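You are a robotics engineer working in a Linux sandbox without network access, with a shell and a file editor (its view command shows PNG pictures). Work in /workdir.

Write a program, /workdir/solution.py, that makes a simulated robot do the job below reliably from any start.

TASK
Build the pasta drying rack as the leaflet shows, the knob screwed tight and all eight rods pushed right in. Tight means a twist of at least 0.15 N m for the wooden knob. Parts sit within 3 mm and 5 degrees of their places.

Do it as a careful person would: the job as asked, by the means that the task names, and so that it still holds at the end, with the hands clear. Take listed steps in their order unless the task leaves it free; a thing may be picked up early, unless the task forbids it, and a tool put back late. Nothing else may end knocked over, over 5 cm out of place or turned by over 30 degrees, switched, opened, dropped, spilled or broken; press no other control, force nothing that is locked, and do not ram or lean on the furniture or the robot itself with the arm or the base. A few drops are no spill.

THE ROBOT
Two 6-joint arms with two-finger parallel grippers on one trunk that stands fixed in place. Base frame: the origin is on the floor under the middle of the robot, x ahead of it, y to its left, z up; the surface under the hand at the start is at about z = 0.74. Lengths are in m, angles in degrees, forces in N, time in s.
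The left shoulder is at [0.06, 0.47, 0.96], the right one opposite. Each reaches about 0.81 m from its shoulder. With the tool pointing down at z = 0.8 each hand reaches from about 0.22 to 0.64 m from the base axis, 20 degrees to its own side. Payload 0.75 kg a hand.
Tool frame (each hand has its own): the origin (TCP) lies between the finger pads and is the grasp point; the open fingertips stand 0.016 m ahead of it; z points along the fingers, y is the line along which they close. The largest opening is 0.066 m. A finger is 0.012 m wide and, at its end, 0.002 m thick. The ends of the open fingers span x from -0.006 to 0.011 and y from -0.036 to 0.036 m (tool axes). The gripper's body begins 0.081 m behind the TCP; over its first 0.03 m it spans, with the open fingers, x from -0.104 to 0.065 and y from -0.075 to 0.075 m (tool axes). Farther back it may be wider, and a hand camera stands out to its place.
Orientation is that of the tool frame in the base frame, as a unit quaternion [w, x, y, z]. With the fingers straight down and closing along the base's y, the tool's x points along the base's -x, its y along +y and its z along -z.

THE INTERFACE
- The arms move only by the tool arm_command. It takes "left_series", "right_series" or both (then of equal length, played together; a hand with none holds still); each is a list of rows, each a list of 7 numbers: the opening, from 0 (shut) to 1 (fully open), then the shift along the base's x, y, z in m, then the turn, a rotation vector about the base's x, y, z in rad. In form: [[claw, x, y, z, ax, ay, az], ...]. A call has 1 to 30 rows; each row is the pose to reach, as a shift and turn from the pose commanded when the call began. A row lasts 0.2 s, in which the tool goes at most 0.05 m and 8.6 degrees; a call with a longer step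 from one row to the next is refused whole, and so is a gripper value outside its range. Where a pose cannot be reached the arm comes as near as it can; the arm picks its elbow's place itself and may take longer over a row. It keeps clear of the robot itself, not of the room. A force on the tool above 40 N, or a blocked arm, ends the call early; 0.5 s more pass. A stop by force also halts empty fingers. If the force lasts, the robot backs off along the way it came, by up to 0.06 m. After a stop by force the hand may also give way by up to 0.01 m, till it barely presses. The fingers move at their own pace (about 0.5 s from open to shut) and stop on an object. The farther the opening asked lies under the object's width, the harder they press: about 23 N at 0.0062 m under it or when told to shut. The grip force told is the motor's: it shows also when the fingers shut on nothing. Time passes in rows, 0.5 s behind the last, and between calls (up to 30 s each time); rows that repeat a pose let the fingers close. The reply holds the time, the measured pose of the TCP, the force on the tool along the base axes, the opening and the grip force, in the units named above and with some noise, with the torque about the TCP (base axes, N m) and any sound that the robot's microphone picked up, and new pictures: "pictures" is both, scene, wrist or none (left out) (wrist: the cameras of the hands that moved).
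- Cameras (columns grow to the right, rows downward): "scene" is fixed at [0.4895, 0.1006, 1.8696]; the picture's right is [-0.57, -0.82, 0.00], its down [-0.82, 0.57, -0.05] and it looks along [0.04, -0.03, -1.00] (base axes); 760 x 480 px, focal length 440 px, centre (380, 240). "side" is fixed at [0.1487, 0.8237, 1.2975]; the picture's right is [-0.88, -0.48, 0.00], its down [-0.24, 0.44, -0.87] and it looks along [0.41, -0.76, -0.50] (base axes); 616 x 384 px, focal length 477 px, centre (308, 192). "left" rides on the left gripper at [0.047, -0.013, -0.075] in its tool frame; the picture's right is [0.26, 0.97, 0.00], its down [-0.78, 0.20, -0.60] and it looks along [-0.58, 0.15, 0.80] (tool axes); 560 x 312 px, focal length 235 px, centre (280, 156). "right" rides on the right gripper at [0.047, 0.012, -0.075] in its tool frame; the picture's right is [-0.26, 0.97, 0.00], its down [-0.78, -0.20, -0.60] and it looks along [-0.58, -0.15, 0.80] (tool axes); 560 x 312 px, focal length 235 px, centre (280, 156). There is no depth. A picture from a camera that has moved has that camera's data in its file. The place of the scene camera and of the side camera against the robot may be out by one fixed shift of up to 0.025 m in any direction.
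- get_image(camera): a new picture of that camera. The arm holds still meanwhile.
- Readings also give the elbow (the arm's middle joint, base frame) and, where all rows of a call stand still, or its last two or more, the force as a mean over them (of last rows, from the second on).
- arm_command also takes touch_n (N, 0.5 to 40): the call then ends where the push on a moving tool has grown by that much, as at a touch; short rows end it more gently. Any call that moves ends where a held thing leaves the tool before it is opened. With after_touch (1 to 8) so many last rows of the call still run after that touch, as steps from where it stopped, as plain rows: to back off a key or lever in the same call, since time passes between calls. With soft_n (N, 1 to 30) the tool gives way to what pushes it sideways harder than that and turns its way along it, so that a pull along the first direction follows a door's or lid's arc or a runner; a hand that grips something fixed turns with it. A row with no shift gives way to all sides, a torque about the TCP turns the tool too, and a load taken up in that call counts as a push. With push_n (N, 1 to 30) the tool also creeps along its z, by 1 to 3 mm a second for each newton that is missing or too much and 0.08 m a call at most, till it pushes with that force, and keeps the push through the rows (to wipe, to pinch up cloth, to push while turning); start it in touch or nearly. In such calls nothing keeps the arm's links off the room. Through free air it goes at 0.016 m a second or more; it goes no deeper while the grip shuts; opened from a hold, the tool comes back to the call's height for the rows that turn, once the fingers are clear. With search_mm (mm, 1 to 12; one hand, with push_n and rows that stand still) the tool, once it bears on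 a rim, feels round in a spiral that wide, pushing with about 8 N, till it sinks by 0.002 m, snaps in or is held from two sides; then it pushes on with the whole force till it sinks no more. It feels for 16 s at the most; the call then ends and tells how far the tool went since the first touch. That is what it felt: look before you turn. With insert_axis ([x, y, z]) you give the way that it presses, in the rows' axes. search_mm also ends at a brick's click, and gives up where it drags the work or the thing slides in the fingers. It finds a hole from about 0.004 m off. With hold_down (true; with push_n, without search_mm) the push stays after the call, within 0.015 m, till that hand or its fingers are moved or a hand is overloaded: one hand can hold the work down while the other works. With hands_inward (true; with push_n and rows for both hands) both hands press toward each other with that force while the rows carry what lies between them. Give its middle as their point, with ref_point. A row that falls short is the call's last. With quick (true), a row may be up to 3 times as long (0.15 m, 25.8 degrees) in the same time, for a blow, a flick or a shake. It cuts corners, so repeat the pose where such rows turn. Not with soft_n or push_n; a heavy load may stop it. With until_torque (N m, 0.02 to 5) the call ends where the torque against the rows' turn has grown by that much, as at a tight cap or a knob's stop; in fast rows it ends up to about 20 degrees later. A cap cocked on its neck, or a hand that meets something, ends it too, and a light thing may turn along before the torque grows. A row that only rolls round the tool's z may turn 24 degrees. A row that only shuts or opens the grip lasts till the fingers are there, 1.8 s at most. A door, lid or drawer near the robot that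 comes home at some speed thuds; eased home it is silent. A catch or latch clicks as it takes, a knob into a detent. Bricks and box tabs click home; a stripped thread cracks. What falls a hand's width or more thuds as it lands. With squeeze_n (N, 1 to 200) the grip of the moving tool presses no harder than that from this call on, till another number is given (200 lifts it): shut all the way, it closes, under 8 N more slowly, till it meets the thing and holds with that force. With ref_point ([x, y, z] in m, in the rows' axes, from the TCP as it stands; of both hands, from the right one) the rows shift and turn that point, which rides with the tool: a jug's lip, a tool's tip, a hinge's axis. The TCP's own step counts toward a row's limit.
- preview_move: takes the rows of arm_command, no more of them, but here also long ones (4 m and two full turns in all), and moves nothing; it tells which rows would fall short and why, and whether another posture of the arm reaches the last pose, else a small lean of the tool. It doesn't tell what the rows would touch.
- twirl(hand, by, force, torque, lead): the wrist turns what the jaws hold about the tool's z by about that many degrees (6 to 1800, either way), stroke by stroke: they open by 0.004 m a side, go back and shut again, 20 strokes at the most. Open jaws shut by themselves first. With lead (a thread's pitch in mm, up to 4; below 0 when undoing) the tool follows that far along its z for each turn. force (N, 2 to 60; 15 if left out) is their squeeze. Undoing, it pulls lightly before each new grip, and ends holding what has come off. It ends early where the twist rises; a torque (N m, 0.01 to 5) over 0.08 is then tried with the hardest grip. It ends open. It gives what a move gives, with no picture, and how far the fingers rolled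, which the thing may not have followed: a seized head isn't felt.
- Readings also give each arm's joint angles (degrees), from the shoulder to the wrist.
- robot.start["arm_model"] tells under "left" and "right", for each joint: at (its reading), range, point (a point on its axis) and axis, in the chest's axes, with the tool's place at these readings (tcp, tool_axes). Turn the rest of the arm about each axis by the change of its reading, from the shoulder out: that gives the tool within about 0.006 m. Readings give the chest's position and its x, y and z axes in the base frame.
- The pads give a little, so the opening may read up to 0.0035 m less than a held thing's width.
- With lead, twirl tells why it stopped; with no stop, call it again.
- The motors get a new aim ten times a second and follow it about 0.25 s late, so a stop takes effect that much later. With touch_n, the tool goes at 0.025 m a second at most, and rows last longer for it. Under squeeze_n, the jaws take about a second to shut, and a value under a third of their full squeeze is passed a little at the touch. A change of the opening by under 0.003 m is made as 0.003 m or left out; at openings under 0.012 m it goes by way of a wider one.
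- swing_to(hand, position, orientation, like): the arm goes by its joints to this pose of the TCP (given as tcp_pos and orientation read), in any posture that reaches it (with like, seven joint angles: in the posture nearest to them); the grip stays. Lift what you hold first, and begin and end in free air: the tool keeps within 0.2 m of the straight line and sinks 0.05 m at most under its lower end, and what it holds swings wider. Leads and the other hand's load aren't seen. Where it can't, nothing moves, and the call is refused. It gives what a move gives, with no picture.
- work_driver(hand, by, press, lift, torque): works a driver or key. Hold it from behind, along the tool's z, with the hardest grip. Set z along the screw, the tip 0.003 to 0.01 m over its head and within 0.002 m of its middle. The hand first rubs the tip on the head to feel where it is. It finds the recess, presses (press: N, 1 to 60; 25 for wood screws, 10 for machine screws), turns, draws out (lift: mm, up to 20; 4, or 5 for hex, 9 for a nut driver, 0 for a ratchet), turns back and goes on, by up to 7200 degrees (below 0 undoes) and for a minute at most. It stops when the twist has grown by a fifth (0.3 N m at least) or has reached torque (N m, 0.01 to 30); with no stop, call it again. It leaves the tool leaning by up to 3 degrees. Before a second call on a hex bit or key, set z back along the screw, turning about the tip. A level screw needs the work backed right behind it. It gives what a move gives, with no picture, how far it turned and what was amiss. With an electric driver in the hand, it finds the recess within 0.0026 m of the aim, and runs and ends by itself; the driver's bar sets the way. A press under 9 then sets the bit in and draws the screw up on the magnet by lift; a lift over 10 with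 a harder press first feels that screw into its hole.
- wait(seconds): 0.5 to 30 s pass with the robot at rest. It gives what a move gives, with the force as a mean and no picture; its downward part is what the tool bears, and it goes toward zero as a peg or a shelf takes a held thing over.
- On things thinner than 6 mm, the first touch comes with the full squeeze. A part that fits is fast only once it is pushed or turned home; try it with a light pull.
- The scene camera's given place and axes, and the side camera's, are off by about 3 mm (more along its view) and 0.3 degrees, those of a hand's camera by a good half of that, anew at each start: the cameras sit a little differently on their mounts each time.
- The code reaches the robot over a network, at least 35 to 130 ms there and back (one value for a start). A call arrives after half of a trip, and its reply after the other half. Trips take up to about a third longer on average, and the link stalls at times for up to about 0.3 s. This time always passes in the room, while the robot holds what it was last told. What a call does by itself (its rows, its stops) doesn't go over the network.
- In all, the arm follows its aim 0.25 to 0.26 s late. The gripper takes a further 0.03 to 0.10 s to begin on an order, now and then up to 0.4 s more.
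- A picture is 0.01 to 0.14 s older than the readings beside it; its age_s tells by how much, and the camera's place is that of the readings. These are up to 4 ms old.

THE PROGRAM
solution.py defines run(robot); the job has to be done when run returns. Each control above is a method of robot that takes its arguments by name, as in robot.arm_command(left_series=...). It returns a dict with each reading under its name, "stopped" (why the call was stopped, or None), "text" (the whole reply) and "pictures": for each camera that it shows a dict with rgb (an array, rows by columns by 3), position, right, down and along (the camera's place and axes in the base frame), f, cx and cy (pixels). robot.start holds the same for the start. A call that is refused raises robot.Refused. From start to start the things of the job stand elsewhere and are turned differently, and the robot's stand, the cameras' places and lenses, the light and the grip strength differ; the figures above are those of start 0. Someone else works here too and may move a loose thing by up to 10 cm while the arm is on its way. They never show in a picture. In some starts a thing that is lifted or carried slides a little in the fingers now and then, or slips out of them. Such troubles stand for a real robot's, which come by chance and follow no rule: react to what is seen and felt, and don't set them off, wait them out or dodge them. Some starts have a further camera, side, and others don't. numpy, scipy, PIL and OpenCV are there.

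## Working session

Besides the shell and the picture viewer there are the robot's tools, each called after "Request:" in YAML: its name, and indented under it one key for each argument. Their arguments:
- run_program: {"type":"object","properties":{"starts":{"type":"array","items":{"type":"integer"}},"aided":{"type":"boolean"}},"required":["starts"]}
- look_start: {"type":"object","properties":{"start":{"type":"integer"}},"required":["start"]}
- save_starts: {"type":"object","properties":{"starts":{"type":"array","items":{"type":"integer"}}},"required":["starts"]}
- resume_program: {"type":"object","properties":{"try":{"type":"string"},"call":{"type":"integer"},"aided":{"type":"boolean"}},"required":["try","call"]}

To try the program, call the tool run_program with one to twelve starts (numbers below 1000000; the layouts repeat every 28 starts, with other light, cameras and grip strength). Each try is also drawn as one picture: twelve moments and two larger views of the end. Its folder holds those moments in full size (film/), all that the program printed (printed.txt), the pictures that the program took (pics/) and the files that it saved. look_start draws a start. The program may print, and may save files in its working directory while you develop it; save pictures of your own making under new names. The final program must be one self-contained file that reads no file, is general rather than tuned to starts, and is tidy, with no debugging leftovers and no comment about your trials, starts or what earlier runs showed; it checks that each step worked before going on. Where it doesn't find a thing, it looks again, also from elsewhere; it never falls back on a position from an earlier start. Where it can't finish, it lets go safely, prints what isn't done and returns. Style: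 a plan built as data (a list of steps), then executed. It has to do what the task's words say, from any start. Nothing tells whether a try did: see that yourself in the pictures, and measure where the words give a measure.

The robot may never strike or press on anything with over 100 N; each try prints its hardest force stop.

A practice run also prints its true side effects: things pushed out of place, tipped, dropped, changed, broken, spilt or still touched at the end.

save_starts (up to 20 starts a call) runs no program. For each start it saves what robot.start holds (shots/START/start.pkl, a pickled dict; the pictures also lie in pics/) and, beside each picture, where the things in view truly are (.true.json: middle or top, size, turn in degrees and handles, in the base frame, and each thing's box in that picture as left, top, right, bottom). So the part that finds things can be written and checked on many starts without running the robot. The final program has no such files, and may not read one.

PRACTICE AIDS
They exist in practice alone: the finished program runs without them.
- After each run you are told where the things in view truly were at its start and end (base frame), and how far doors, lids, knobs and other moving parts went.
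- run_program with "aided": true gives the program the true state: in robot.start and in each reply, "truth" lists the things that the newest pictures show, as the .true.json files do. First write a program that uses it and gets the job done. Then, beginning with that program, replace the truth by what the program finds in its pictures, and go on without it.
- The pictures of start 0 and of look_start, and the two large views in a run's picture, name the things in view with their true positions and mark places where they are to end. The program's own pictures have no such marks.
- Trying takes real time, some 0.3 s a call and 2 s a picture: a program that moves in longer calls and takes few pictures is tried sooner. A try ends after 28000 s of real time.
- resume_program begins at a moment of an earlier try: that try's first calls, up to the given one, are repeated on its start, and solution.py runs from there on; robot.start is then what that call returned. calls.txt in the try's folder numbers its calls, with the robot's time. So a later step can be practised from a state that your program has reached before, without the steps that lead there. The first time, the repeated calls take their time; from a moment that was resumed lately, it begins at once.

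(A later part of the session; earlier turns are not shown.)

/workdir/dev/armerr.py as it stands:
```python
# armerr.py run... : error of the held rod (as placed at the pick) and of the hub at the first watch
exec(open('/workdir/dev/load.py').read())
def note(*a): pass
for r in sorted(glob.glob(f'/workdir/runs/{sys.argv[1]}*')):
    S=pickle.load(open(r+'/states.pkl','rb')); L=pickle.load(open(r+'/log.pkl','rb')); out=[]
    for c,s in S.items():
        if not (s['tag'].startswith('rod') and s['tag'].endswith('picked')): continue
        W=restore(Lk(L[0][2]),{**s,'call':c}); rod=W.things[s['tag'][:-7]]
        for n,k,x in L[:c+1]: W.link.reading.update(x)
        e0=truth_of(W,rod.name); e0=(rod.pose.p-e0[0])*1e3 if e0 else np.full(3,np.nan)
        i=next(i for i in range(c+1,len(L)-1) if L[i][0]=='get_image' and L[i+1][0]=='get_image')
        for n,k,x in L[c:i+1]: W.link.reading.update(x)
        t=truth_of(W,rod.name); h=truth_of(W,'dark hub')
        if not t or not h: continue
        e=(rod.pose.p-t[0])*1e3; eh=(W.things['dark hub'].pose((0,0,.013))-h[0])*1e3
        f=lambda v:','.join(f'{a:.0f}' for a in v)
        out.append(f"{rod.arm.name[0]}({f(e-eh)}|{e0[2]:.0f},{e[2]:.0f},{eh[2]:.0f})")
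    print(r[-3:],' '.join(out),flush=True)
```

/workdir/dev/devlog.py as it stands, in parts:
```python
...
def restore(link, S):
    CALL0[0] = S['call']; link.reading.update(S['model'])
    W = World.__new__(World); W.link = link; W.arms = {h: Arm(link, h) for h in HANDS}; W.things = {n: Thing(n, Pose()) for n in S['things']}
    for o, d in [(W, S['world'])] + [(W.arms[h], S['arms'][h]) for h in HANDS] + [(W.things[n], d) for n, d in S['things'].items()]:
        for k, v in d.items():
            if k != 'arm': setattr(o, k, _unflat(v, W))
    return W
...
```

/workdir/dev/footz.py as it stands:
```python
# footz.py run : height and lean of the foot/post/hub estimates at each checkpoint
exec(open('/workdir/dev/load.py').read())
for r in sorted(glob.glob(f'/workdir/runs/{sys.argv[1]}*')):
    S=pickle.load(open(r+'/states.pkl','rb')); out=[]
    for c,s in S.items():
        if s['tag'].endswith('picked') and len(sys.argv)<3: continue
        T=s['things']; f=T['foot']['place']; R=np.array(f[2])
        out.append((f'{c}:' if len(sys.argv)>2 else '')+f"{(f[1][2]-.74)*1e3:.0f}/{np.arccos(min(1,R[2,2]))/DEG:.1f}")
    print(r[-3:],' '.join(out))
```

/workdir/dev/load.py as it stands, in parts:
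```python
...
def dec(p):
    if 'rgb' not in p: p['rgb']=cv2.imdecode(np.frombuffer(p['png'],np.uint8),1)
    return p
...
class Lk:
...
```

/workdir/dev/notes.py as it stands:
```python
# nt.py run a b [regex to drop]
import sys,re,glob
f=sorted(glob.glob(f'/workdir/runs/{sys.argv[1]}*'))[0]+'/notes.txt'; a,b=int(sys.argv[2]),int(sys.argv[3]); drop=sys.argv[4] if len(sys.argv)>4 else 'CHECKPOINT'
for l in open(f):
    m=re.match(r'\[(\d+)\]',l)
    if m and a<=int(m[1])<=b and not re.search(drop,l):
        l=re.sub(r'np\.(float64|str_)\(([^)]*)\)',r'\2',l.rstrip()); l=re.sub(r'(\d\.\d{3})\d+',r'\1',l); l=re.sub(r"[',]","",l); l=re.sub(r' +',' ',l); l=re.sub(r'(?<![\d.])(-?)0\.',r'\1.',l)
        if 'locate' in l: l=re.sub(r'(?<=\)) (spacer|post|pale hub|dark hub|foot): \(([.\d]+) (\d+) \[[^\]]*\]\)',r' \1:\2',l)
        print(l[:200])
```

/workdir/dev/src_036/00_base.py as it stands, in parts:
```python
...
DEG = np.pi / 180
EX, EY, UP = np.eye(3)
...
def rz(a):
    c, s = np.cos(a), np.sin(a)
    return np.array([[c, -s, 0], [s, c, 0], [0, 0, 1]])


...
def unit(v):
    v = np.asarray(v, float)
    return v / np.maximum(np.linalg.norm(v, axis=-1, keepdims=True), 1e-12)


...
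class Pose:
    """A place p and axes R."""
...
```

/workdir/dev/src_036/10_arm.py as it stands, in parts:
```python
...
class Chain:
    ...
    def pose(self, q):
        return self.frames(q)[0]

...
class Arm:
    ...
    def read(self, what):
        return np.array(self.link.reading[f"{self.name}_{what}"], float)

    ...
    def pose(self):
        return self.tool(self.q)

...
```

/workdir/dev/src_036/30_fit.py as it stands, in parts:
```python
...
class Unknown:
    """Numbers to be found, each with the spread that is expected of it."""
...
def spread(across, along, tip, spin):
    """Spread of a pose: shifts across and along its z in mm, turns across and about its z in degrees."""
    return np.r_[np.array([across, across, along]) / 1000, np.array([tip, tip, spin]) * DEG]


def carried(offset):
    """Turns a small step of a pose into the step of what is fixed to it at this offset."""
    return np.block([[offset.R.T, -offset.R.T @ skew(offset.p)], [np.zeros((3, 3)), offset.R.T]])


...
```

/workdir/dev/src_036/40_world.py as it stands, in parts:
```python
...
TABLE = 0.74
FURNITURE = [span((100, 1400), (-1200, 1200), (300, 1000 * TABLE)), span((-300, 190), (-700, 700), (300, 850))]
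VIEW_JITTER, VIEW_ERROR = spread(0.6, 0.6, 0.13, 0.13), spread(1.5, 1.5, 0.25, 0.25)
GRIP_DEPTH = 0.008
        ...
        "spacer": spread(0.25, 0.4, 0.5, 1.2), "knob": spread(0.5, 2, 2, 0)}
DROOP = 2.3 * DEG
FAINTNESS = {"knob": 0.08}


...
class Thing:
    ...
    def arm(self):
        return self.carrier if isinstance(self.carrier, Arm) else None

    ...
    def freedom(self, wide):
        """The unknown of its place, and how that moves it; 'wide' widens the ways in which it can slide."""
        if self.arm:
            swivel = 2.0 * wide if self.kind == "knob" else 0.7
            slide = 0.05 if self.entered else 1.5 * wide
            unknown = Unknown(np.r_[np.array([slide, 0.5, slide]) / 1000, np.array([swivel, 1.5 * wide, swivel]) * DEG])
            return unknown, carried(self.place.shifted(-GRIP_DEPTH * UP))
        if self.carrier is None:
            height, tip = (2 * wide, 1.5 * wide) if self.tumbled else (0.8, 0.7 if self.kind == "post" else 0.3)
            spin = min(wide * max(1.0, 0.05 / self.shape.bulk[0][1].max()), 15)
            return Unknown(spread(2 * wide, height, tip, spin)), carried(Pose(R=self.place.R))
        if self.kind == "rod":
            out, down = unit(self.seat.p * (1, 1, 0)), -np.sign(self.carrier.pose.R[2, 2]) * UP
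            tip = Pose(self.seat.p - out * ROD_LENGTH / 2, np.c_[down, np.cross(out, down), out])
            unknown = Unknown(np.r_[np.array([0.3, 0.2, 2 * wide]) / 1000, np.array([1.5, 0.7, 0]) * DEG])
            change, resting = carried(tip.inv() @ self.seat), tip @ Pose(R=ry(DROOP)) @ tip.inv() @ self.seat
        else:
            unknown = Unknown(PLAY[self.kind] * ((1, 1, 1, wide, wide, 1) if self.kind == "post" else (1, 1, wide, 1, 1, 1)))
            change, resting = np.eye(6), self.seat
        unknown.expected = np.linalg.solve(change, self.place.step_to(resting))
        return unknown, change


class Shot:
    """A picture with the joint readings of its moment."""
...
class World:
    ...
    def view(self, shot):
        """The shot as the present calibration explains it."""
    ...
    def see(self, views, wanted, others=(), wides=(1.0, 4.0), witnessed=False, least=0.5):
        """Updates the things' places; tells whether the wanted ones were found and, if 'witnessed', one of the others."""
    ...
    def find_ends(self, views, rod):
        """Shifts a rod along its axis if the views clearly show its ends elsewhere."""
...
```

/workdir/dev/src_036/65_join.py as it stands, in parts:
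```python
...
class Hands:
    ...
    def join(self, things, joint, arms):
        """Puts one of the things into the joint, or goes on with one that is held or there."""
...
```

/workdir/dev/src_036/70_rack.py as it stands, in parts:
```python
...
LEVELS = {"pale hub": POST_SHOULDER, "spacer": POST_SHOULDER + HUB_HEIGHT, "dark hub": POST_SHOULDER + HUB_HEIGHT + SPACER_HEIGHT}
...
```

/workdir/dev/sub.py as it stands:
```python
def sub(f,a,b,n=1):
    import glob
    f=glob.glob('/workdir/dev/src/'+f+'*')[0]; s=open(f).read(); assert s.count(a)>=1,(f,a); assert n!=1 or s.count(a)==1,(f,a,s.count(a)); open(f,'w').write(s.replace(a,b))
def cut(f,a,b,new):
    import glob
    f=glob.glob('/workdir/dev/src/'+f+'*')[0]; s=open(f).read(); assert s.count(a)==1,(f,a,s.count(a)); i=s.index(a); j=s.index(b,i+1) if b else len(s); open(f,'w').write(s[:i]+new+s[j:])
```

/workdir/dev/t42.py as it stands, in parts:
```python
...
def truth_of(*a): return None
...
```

```bash
cd /workdir; cat > dev/replay.py <<'E'
# replay.py out part nparts variant runs... : refits the recorded looks of rod insertions and compares with the truth
import re,os
exec(open('/workdir/dev/load.py').read())
def note(*a): pass
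def keep_fit(*a): pass
out,part,nparts,variant=sys.argv[1],int(sys.argv[2]),int(sys.argv[3]),sys.argv[4]
exec(open(variant).read() if os.path.exists(variant) else variant)
R=[]
for r in sorted(sum((glob.glob(f'/workdir/runs/{a}*') for a in sys.argv[5:]),[]))[part::nparts]:
    if not os.path.exists(r+'/log.pkl'): continue
    S=pickle.load(open(r+'/states.pkl','rb')); L=pickle.load(open(r+'/log.pkl','rb')); K={}; steps=[]
    for l in open(r+'/notes.txt'):
        m=re.match(r'\[(\d+)\] (misfit|enter|pushed|STEP|TROUBLE)',l)
        if m and m[2] in('STEP','TROUBLE'): steps.append((int(m[1]),l))
        elif m: K[int(m[1])]=m[2]
    for c,s in S.items():
        if not (s['tag'].startswith('rod') and s['tag'].endswith('picked')): continue
        if '245' in r and c>760: continue
        W=restore(Lk(L[0][2]),{**s,'call':c}); rod=W.things[s['tag'][:-7]]; arm=rod.arm
        title=[l for i,l in steps if i<=c and 'STEP' in l][-1]; hub=W.things['pale hub' if 'pale' in title else 'dark hub']
        wit=[hub]+[W.things[n] for n in LEVELS if n!=hub.name]
        end=min([i for i,l in steps if i>c]+[len(L)]); j=0; first=True
        for i in [i for i in sorted(K) if c<i<end][:7]:
            if L[i][0]!='get_image' or L[i-1][0]!='get_image': continue
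            views=[]
            for k in (i-1,i):
                for n,_,x in L[j:k+1]: W.link.reading.update(x)
                j=k+1; cam=L[k][1]['camera']; views.append(W.view(Shot(W,cam,dec(L[k][2]['pictures'][cam]))))
                if k==i-1: T1=list(W.link.reading['truth'])
            if arm.opening>.02 or views[0].name!=arm.name: break
            W.link.reading['truth']=T1+list(W.link.reading['truth'])
            rod.entered=K[i]!='misfit'; t0=time.process_time()
            ok=W.see(views,[rod],wit,(1,4,9) if K[i]=='misfit' else (2.,4.),witnessed=True)
            if ok and first: W.find_ends(views,rod)
            first=False; t,h=truth_of(W,rod.name),truth_of(W,hub.name)
            if t and h:
                d=np.array(t[0])-h[0]; e=(rod.pose.p-hub.pose((0,0,.013))-d)*1e3; a=unit(d*(1,1,0))
                R.append((r[-12:],c,i,K[i],ok,e@a,e@np.cross(UP,a),e[2],time.process_time()-t0))
            for k in (i-1,i): [p.pop('rgb',0) for p in L[k][2]['pictures'].values()]
    pickle.dump(R,open(f'/tmp/{out}_{part}.pkl','wb'))
E
cat > dev/repsum.py <<'E'
import pickle,glob,sys,numpy as np
for n in sys.argv[1:]:
    R=sorted(sum((pickle.load(open(f,'rb')) for f in glob.glob(f'/tmp/{n}_*.pkl')),[])); E=np.array([r[4:] for r in R],float); lat=np.hypot(E[:,2],E[:,3])
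    print(n,len(R),'unseen',int((E[:,0]==0).sum()),'along>3:',int((abs(E[:,1])>3).sum()),'lat>2:',int((lat>2).sum()),'lat>3:',int((lat>3).sum()),'lat>5:',int((lat>5).sum()),'med',np.median(abs(E[:,1:4]),0).round(2),'cpu',E[:,4].mean().round(2))
    B={}
    for r,l in zip(R,lat):
        if l>3 or abs(r[5])>4: B.setdefault((r[0][-3:],r[1]),[]).append(f'{r[5]:.0f},{r[6]:.0f},{r[7]:.0f}')
    print('   ','; '.join(f'{k[0]}@{k[1]} x{len(v)} {v[-1]}' for k,v in B.items()))
E
export OMP_NUM_THREADS=1; time ( python3 dev/replay.py base 0 2 pass 036 & python3 dev/replay.py base 1 2 pass 036; wait ); python3 dev/repsum.py base
```

```text
base 546 unseen 2 along>3: 23 lat>2: 119 lat>3: 66 lat>5: 19 med [0.65 0.81 0.43] cpu 1.23
    236@415 x2 1,4,0; 236@477 x7 -0,3,-2; 236@568 x4 -0,3,-0; 236@607 x1 1,3,-1; 236@653 x2 2,3,1; 236@747 x3 -0,3,-0; 239@589 x1 5,-2,1; 240@376 x3 1,4,-1; 240@460 x3 1,3,0; 240@493 x5 0,3,-1; 240@556 x1 1,3,-1; 240@592 x3 1,4,0; 240@631 x2 -0,3,-0; 242@745 x7 -13,1,-5; 242@1010 x7 -10,0,-11; 244@810 x5 1,5,0; 244@933 x6 2,4,-2; 244@1437 x1 -0,1,3; 245@527 x2 2,2,-4; 245@710 x6 -7,-1,-1; 246@500 x1 1,3,2; 246@591 x1 0,-3,-0
real	6m24.502s
user	11m28.328s
sys	0m2.878s
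```

```bash
cd /workdir; python3 - <<'E'
s=open('dev/replay.py').read()
a=s.index("                d=np.array(t[0])"); b=s.index("                R.append")
s=s[:a]+"""                d=np.array(t[0])-h[0]; a=rz(t[1]*DEG)[:,1]; a=a*np.sign(a@d); m=unit(rod.pose.R[:,2]*(1,1,0)); m=m*np.sign(m@a)
                e=(rod.pose.p-.085*m-hub.pose((0,0,.013))-d+.085*a)*1e3
"""+s[b:]
open('dev/replay.py','w').write(s)
E
rm -rf /tmp/srcold; cp -r dev/src /tmp/srcold; cd dev; python3 - <<'E'
from sub import *
cut('40','''        if self.carrier is None:
            height''','''        if self.kind == "rod":''','''        spin = min(wide * max(1.0, 0.05 / self.shape.bulk[0][1].max()), 15)
        if self.kind == "foot":
            unknown, change = Unknown(spread(2 * wide, *FOOT_DOUBT, spin)), carried(Pose(R=self.place.R))
            resting = Pose((*self.place.p[:2], TABLE), rz(self.place.yaw))
        elif self.carrier is None:
            height, tip = (2 * wide, 1.5 * wide) if self.tumbled else (0.8, 0.7 if self.kind == "post" else 0.3)
            return Unknown(spread(2 * wide, height, tip, spin)), carried(Pose(R=self.place.R))
''')
sub('40','''        if self.kind == "rod":
            out, down''','''        elif self.kind == "rod":
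            out, down''')
sub('40','DROOP = 2.3 * DEG\n','DROOP = 2.3 * DEG\nFOOT_DOUBT = 1.5, 0.4\n')
E
cd ..; export OMP_NUM_THREADS=1; cat > dev/rep2.sh <<'E'
#!/bin/bash
# rep2.sh name variant runs...
n=$1; v=$2; shift 2; export OMP_NUM_THREADS=1; cd /workdir
python3 dev/replay.py $n 0 2 "$v" "$@" & python3 dev/replay.py $n 1 2 "$v" "$@"; wait; python3 dev/repsum.py $n
E
chmod +x dev/rep2.sh
dev/rep2.sh flat pass 036
```

```text
flat 546 unseen 0 along>3: 41 lat>2: 273 lat>3: 169 lat>5: 69 med [0.68 1.89 0.42] cpu 1.29
    236@477 x7 64,-81,-2; 236@568 x1 -1,3,0; 236@653 x3 4,3,1; 236@701 x1 1,-4,0; 236@747 x1 -0,4,0; 237@519 x4 1,11,-1; 237@598 x1 -0,-5,-0; 237@632 x2 1,-4,-0; 237@685 x4 1,-5,-0; 237@743 x1 -0,3,-0; 238@547 x4 1,4,0; 239@409 x1 1,-3,0; 239@496 x5 2,6,-2; 239@544 x6 1,-10,-1; 239@589 x2 1,-3,1; 239@633 x4 -0,-3,-0; 239@681 x3 0,3,2; 240@376 x4 1,-7,-1; 240@427 x1 0,-4,0; 240@460 x1 0,5,0; 240@631 x3 2,4,-0; 240@667 x1 0,3,-0; 241@491 x4 0,7,0; 241@528 x3 -1,-4,-1; 241@650 x1 1,-4,1; 241@691 x1 4,1,0; 242@481 x1 -0,3,-1; 242@670 x2 1,-3,1; 242@745 x6 -14,7,-10; 242@1105 x4 0,4,0; 243@570 x4 46,-75,-0; 243@703 x5 0,-5,-1; 243@837 x4 0,3,-0; 243@882 x1 -0,3,-0; 244@590 x1 -1,-3,-0; 244@678 x1 1,-3,0; 244@762 x2 1,4,-0; 244@810 x2 3,5,-1; 244@933 x3 3,5,-2; 244@1059 x6 1,-4,0; 244@1197 x3 0,4,1; 244@1437 x6 -1,4,5; 244@1606 x1 1,4,1; 244@1643 x6 3,-19,-0; 245@421 x3 0,-3,-0; 245@527 x6 65,83,1; 245@621 x2 -0,-4,0; 245@710 x7 -0,6,-1; 246@500 x5 -0,9,-0; 246@545 x3 1,-4,1; 246@591 x4 1,-4,-0; 246@691 x3 -1,5,1; 246@749 x3 0,-4,0; 247@500 x4 1,-5,-0; 247@801 x6 0,4,-0
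```

```bash
cd /workdir; dev/rep2.sh wide "VIEW_ERROR=spread(3,3,.45,.45)" 036
```

```text
wide 546 unseen 0 along>3: 35 lat>2: 269 lat>3: 167 lat>5: 61 med [0.74 1.85 0.44] cpu 1.17
    236@477 x7 63,-81,-2; 236@528 x1 -0,3,0; 236@568 x2 -1,3,-0; 236@653 x4 1,3,0; 236@701 x1 1,-3,0; 236@747 x1 -0,4,0; 237@464 x1 4,0,0; 237@519 x4 1,11,-1; 237@598 x1 -0,-5,-0; 237@632 x1 1,-4,-0; 237@685 x4 1,-6,-0; 237@743 x2 -1,3,0; 238@547 x4 1,4,0; 238@632 x1 1,-3,0; 239@409 x2 1,-3,0; 239@496 x4 1,5,-1; 239@544 x6 1,-10,-1; 239@589 x1 1,-3,1; 239@633 x4 0,-3,-0; 239@681 x3 0,3,2; 240@376 x4 2,-6,-0; 240@427 x1 0,-4,-0; 240@460 x1 -0,5,0; 240@493 x1 1,3,-1; 240@631 x3 2,4,-0; 240@667 x1 -0,3,-1; 241@491 x4 0,7,0; 241@528 x3 -0,-4,-1; 241@650 x2 1,-3,0; 241@691 x1 4,1,0; 242@582 x1 2,-4,-1; 242@670 x2 1,-4,-0; 242@1010 x7 -7,-1,1; 242@1105 x4 0,4,1; 243@570 x4 47,-74,-1; 243@703 x5 0,-5,-1; 243@837 x4 0,3,-0; 243@882 x1 1,4,-0; 244@590 x1 -0,-3,0; 244@678 x1 1,-3,0; 244@762 x3 2,4,0; 244@933 x2 1,-3,2; 244@1059 x6 2,-5,0; 244@1197 x3 1,4,1; 244@1437 x6 -2,4,6; 244@1606 x1 1,4,0; 244@1643 x6 3,-19,-0; 245@421 x3 0,-3,0; 245@527 x6 66,83,0; 245@621 x2 0,-3,0; 245@710 x5 -0,9,1; 246@500 x5 -0,9,-0; 246@545 x4 1,-3,0; 246@591 x3 0,-6,-0; 246@691 x2 -0,4,1; 246@749 x3 0,-4,0; 247@409 x1 -5,-1,-1; 247@500 x5 2,-3,0; 247@801 x7 0,5,-0
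```

```bash
cd /workdir; dev/rep2.sh base "exec(open('/tmp/srcold/40_world.py').read())" 036
```

```text
base 546 unseen 2 along>3: 42 lat>2: 289 lat>3: 193 lat>5: 76 med [0.71 1.96 0.43] cpu 1.28
    236@477 x7 63,-82,-2; 236@568 x2 -0,3,-0; 236@653 x2 2,4,1; 236@701 x1 1,-3,0; 236@747 x1 -0,4,0; 237@519 x4 1,11,-1; 237@598 x1 -0,-5,-0; 237@632 x2 1,-4,-0; 237@685 x4 2,-5,-0; 237@743 x1 -0,3,-0; 238@547 x4 1,4,0; 238@720 x1 2,-3,-1; 239@409 x2 1,-3,0; 239@496 x6 1,3,-1; 239@544 x6 1,-10,-1; 239@589 x2 1,-3,1; 239@633 x5 0,-3,-0; 239@681 x3 0,3,1; 240@376 x5 1,-7,-1; 240@427 x1 0,-4,0; 240@460 x1 0,5,0; 240@631 x3 2,4,-0; 241@491 x4 0,7,0; 241@528 x3 -1,-4,-1; 241@610 x1 -1,4,1; 241@650 x1 1,-3,1; 242@481 x1 -0,3,-1; 242@670 x4 2,-5,0; 242@745 x7 -13,5,-5; 242@1010 x7 -10,0,-11; 242@1105 x4 1,3,0; 243@570 x4 46,-76,-0; 243@610 x2 -0,5,0; 243@703 x5 0,-5,-1; 243@837 x4 0,3,-0; 243@882 x1 -0,3,-0; 244@590 x1 -0,-4,0; 244@678 x1 1,-3,0; 244@762 x3 1,4,-0; 244@810 x5 1,5,0; 244@933 x5 1,-4,-1; 244@1059 x6 1,-4,-0; 244@1197 x3 0,4,0; 244@1437 x6 -0,3,3; 244@1606 x1 1,4,1; 244@1643 x5 2,-20,-1; 245@421 x3 0,-3,-0; 245@527 x6 66,83,0; 245@621 x2 0,-3,1; 245@710 x7 -7,7,-1; 246@500 x6 -0,9,-0; 246@545 x3 0,-4,1; 246@591 x4 0,-4,-0; 246@691 x2 -0,5,1; 246@749 x3 0,-4,0; 247@500 x4 1,-5,-0; 247@801 x7 0,4,-0
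```

```bash
cd /workdir; cat > dev/repsum.py <<'E'
import pickle,glob,sys,numpy as np
for n in sys.argv[1:]:
    R=sorted(sum((pickle.load(open(f,'rb')) for f in glob.glob(f'/tmp/{n}_*.pkl')),[])); R=[r for r in R if abs(r[6])<15 or abs(r[7])>3]; E=np.array([r[4:] for r in R],float); z=abs(E[:,3])
    print(n,len(R),'unseen',int((E[:,0]==0).sum()),'along>3:',int((abs(E[:,1])>3).sum()),'z>1.5:',int((z>1.5).sum()),'z>2.5:',int((z>2.5).sum()),'z>4:',int((z>4).sum()),'med',np.median(abs(E[:,1:4]),0).round(2),'cpu',E[:,4].mean().round(2))
    B={}
    for r in R:
        if abs(r[7])>2.5 or abs(r[5])>4: B.setdefault((r[0][-3:],r[1]),[]).append(f'{r[5]:.0f},{r[7]:.0f}')
    print('   ','; '.join(f'{k[0]}@{k[1]} x{len(v)} {v[-1]}' for k,v in B.items()))
E
python3 dev/repsum.py base flat wide; grep -n "FOOT_DOUBT" dev/src/40_world.py
```

```text
base 527 unseen 2 along>3: 25 z>1.5: 31 z>2.5: 17 z>4: 15 med [0.67 1.85 0.41] cpu 1.29
    239@589 x1 5,1; 242@745 x7 -13,-5; 242@1010 x7 -10,-11; 244@1437 x1 -0,3; 245@527 x2 75,-4; 245@710 x6 -7,-1
flat 526 unseen 0 along>3: 21 z>1.5: 21 z>2.5: 9 z>4: 7 med [0.65 1.75 0.4 ] cpu 1.3
    239@589 x1 5,1; 241@691 x1 4,0; 242@745 x6 -14,-10; 244@1437 x3 -1,5; 244@1643 x1 6,-0; 245@710 x2 -5,-1
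wide 526 unseen 0 along>3: 16 z>1.5: 17 z>2.5: 3 z>4: 1 med [0.71 1.72 0.42] cpu 1.18
    237@464 x1 4,0; 241@691 x1 4,0; 242@1010 x7 -7,1; 244@1437 x3 -2,6; 244@1643 x1 5,0; 247@409 x1 -5,-1
12:FOOT_DOUBT = 1.5, 0.4
66:            unknown, change = Unknown(spread(2 * wide, *FOOT_DOUBT, spin)), carried(Pose(R=self.place.R))
```

```bash
cd /workdir; (cd dev; python3 - <<'E'
from sub import *
sub('40','spread(0.6, 0.6, 0.13, 0.13), spread(1.5, 1.5, 0.25, 0.25)','spread(0.6, 0.6, 0.13, 0.13), spread(3, 3, 0.45, 0.45)')
E
); (dev/rep2.sh wider "VIEW_ERROR=spread(4.5,4.5,.7,.7)" 036 > /tmp/wider.txt 2>&1 &); python3 dev/notes.py 036_start244 170 330 'locate|settle|review|CHECK|ends' | cut -c1-130 | awk 'NR<=14 || /TROUBLE|STEP|pushed|entered|vantage/'; python3 dev/notes.py 036_start244 805 1120 'locate|settle|review|CHECK|ends' | cut -c1-130 | awk 'NR<=24 || /TROUBLE|STEP|pushed|vantage|fetch/'
```

```text
[172] misfit 23.0 2.1 8.3 94 ([.331 .091 1.036] -147.0 1) ([.329 .092 .88] 123.0 0)
[176] misfit 17.5 3.2 1.1 88 ([.329 .092 1.031] -139.0 2) ([.329 .092 .88] 123.0 0)
[181] misfit 2.6 1.9 .2 74 ([.332 .089 1.016] -139.0 1) ([.329 .092 .88] 123.0 0)
[189] misfit 1.7 2.8 .5 73 ([.33 .091 1.015] -138.0 1) ([.329 .092 .88] 123.0 0)
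[192] enter 1 True .9 3.4 1.2 ([.332 .086 1.015] -139.0 2)
[195] misfit 16.1 2.0 .6 87 ([.332 .089 1.03] -139.0 0) ([.329 .092 .88] 123.0 0)
[202] misfit 2.2 1.8 .5 73 ([.33 .091 1.016] -139.0 1) ([.329 .092 .88] 123.0 0)
[210] misfit 3.5 1.8 .5 75 ([.33 .089 1.017] -139.0 1) ([.329 .092 .88] 123.0 0)
[218] misfit 1.2 .3 .6 72 ([.33 .091 1.015] -139.0 0) ([.329 .092 .88] 123.0 0)
[219] enter 1 True -3.1 1.4 .6 ([.331 .09 1.011] -140.0 1)
[220] enter 2 True -3.6 .9 2.3 ([.331 .09 1.01] -142.0 1)
[221] enter 3 True -3.3 2.4 .7 ([.33 .089 1.011] -140.0 1)
[222] enter 4 True -3.3 .6 1.7 ([.33 .091 1.011] -138.0 1)
[223] enter 5 True -3.7 1.9 2.2 ([.329 .089 1.01] -142.0 1)
[261] entered True -3.2 1.0 1.1 ([.33 .091 1.011] -140.0 1)
[275] TROUBLE the pale hub does not go in
[286] vantage right 4.4 ([.3 .0] 83 -4 192 .0)
[322] entered True -10.3 1.2 .7 ([.329 .092 1.003] 37.0 0)
[324] pushed 5 [-.05 1.39 .46] ([.327 .091 .943] 37.0 1)
[329] STEP slide the spacer onto the post 715.5 90
[808] closed rod 3 10.8 29.2 [ 1.84 -.28 .59] ([.458 .347 .76] -106.0 90)
[812] vantage right 4.5 ([.1 .0 .0] 79 -7 234 .3)
[816] misfit 25.0 6.6 6.4 42 ([.358 .229 .989] 168.0 94) ([.33 .092 .88] 123.0 0)
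[819] misfit 21.7 5.8 .3 39 ([.365 .224 .998] 167.0 87) ([.33 .092 .88] 123.0 0)
[828] misfit 4.1 5.8 .4 21 ([.355 .208 .997] 167.0 87) ([.33 .092 .88] 123.0 0)
[836] misfit 5.5 2.1 .5 22 ([.361 .207 .998] 167.0 87) ([.33 .092 .88] 123.0 0)
[842] enter 0 True 2.2 3.9 .4 1.2 ([.363 .19 .996] 167.0 87) ([.329 .085 .881] 123.0 3)
[845] misfit 16.7 7.9 2.5 34 ([.367 .217 .997] 166.0 88) ([.329 .092 .88] 123.0 0)
[848] misfit 1.5 5.6 1.2 19 ([.352 .206 .998] 169.0 87) ([.329 .092 .88] 123.0 0)
[853] misfit 4.6 .6 .4 22 ([.36 .207 .999] 168.0 87) ([.329 .092 .88] 123.0 0)
[856] enter 0 True .2 2.1 2.0 -.8 ([.359 .192 .999] 168.0 87) ([.328 .086 .881] 123.0 3)
[859] enter 1 True .4 3.6 3.2 2.0 ([.361 .189 .996] 168.0 90) ([.33 .084 .882] 123.0 3)
[862] enter 2 True .2 3.1 2.6 1.3 ([.36 .19 .992] 168.0 92) ([.33 .085 .881] 122.0 3)
[865] misfit 22.9 6.1 7.9 40 ([.362 .214 .993] 168.0 93) ([.331 .086 .881] 122.0 3)
[871] misfit 20.1 2.7 1.7 37 ([.368 .209 .999] 165.0 86) ([.331 .086 .881] 122.0 3)
[880] misfit 6.1 1.7 .4 23 ([.362 .195 .995] 165.0 87) ([.331 .086 .881] 122.0 3)
[885] misfit 3.4 4.8 .7 20 ([.361 .193 .994] 165.0 88) ([.331 .086 .881] 122.0 3)
[894] enter 0 True 2.4 2.1 -1.3 .6 ([.366 .189 .995] 165.0 87) ([.332 .084 .881] 122.0 3)
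[897] misfit 5.8 1.7 .3 23 ([.369 .205 .995] 165.0 87) ([.333 .091 .88] 122.0 0)
[902] misfit 4.6 .3 .4 22 ([.368 .203 .996] 165.0 87) ([.333 .091 .88] 122.0 0)
[905] enter 0 True 2.1 .3 -.2 .5 ([.366 .189 .996] 166.0 87) ([.332 .085 .881] 122.0 3)
[908] misfit 17.1 7.3 1.1 34 ([.371 .216 .997] 165.0 87) ([.333 .091 .88] 122.0 0)
[914] misfit 3.9 6.0 1.2 21 ([.359 .205 .996] 166.0 87) ([.333 .091 .88] 122.0 0)
[919] misfit 3.7 1.0 .1 21 ([.367 .203 .996] 165.0 87) ([.333 .091 .88] 122.0 0)
[926] TROUBLE the rod 3 does not go in
[935] vantage right 7.7 ([.2 .0 .0] 51 -8 232 .3)
[1052] TROUBLE the rod 3 does not go in
[1061] vantage right 15.7 ([.4 .0 .5] 110 -25 202 3.3)
```

```bash
cd /workdir; cat /tmp/wider.txt 2>/dev/null | tail -20; wc -l dev/src/*; ls | head -80
```

```text
   116 dev/src/00_base.py
   250 dev/src/10_arm.py
   154 dev/src/20_shapes.py
   263 dev/src/30_fit.py
   173 dev/src/35_space.py
   257 dev/src/40_world.py
   135 dev/src/45_search.py
   114 dev/src/50_calibrate.py
   155 dev/src/55_lookout.py
   286 dev/src/60_hands.py
   369 dev/src/65_join.py
   260 dev/src/70_rack.py
     4 dev/src/90_run.py
  2536 total
dev
pics
runs
shots
solution.py
start0
```

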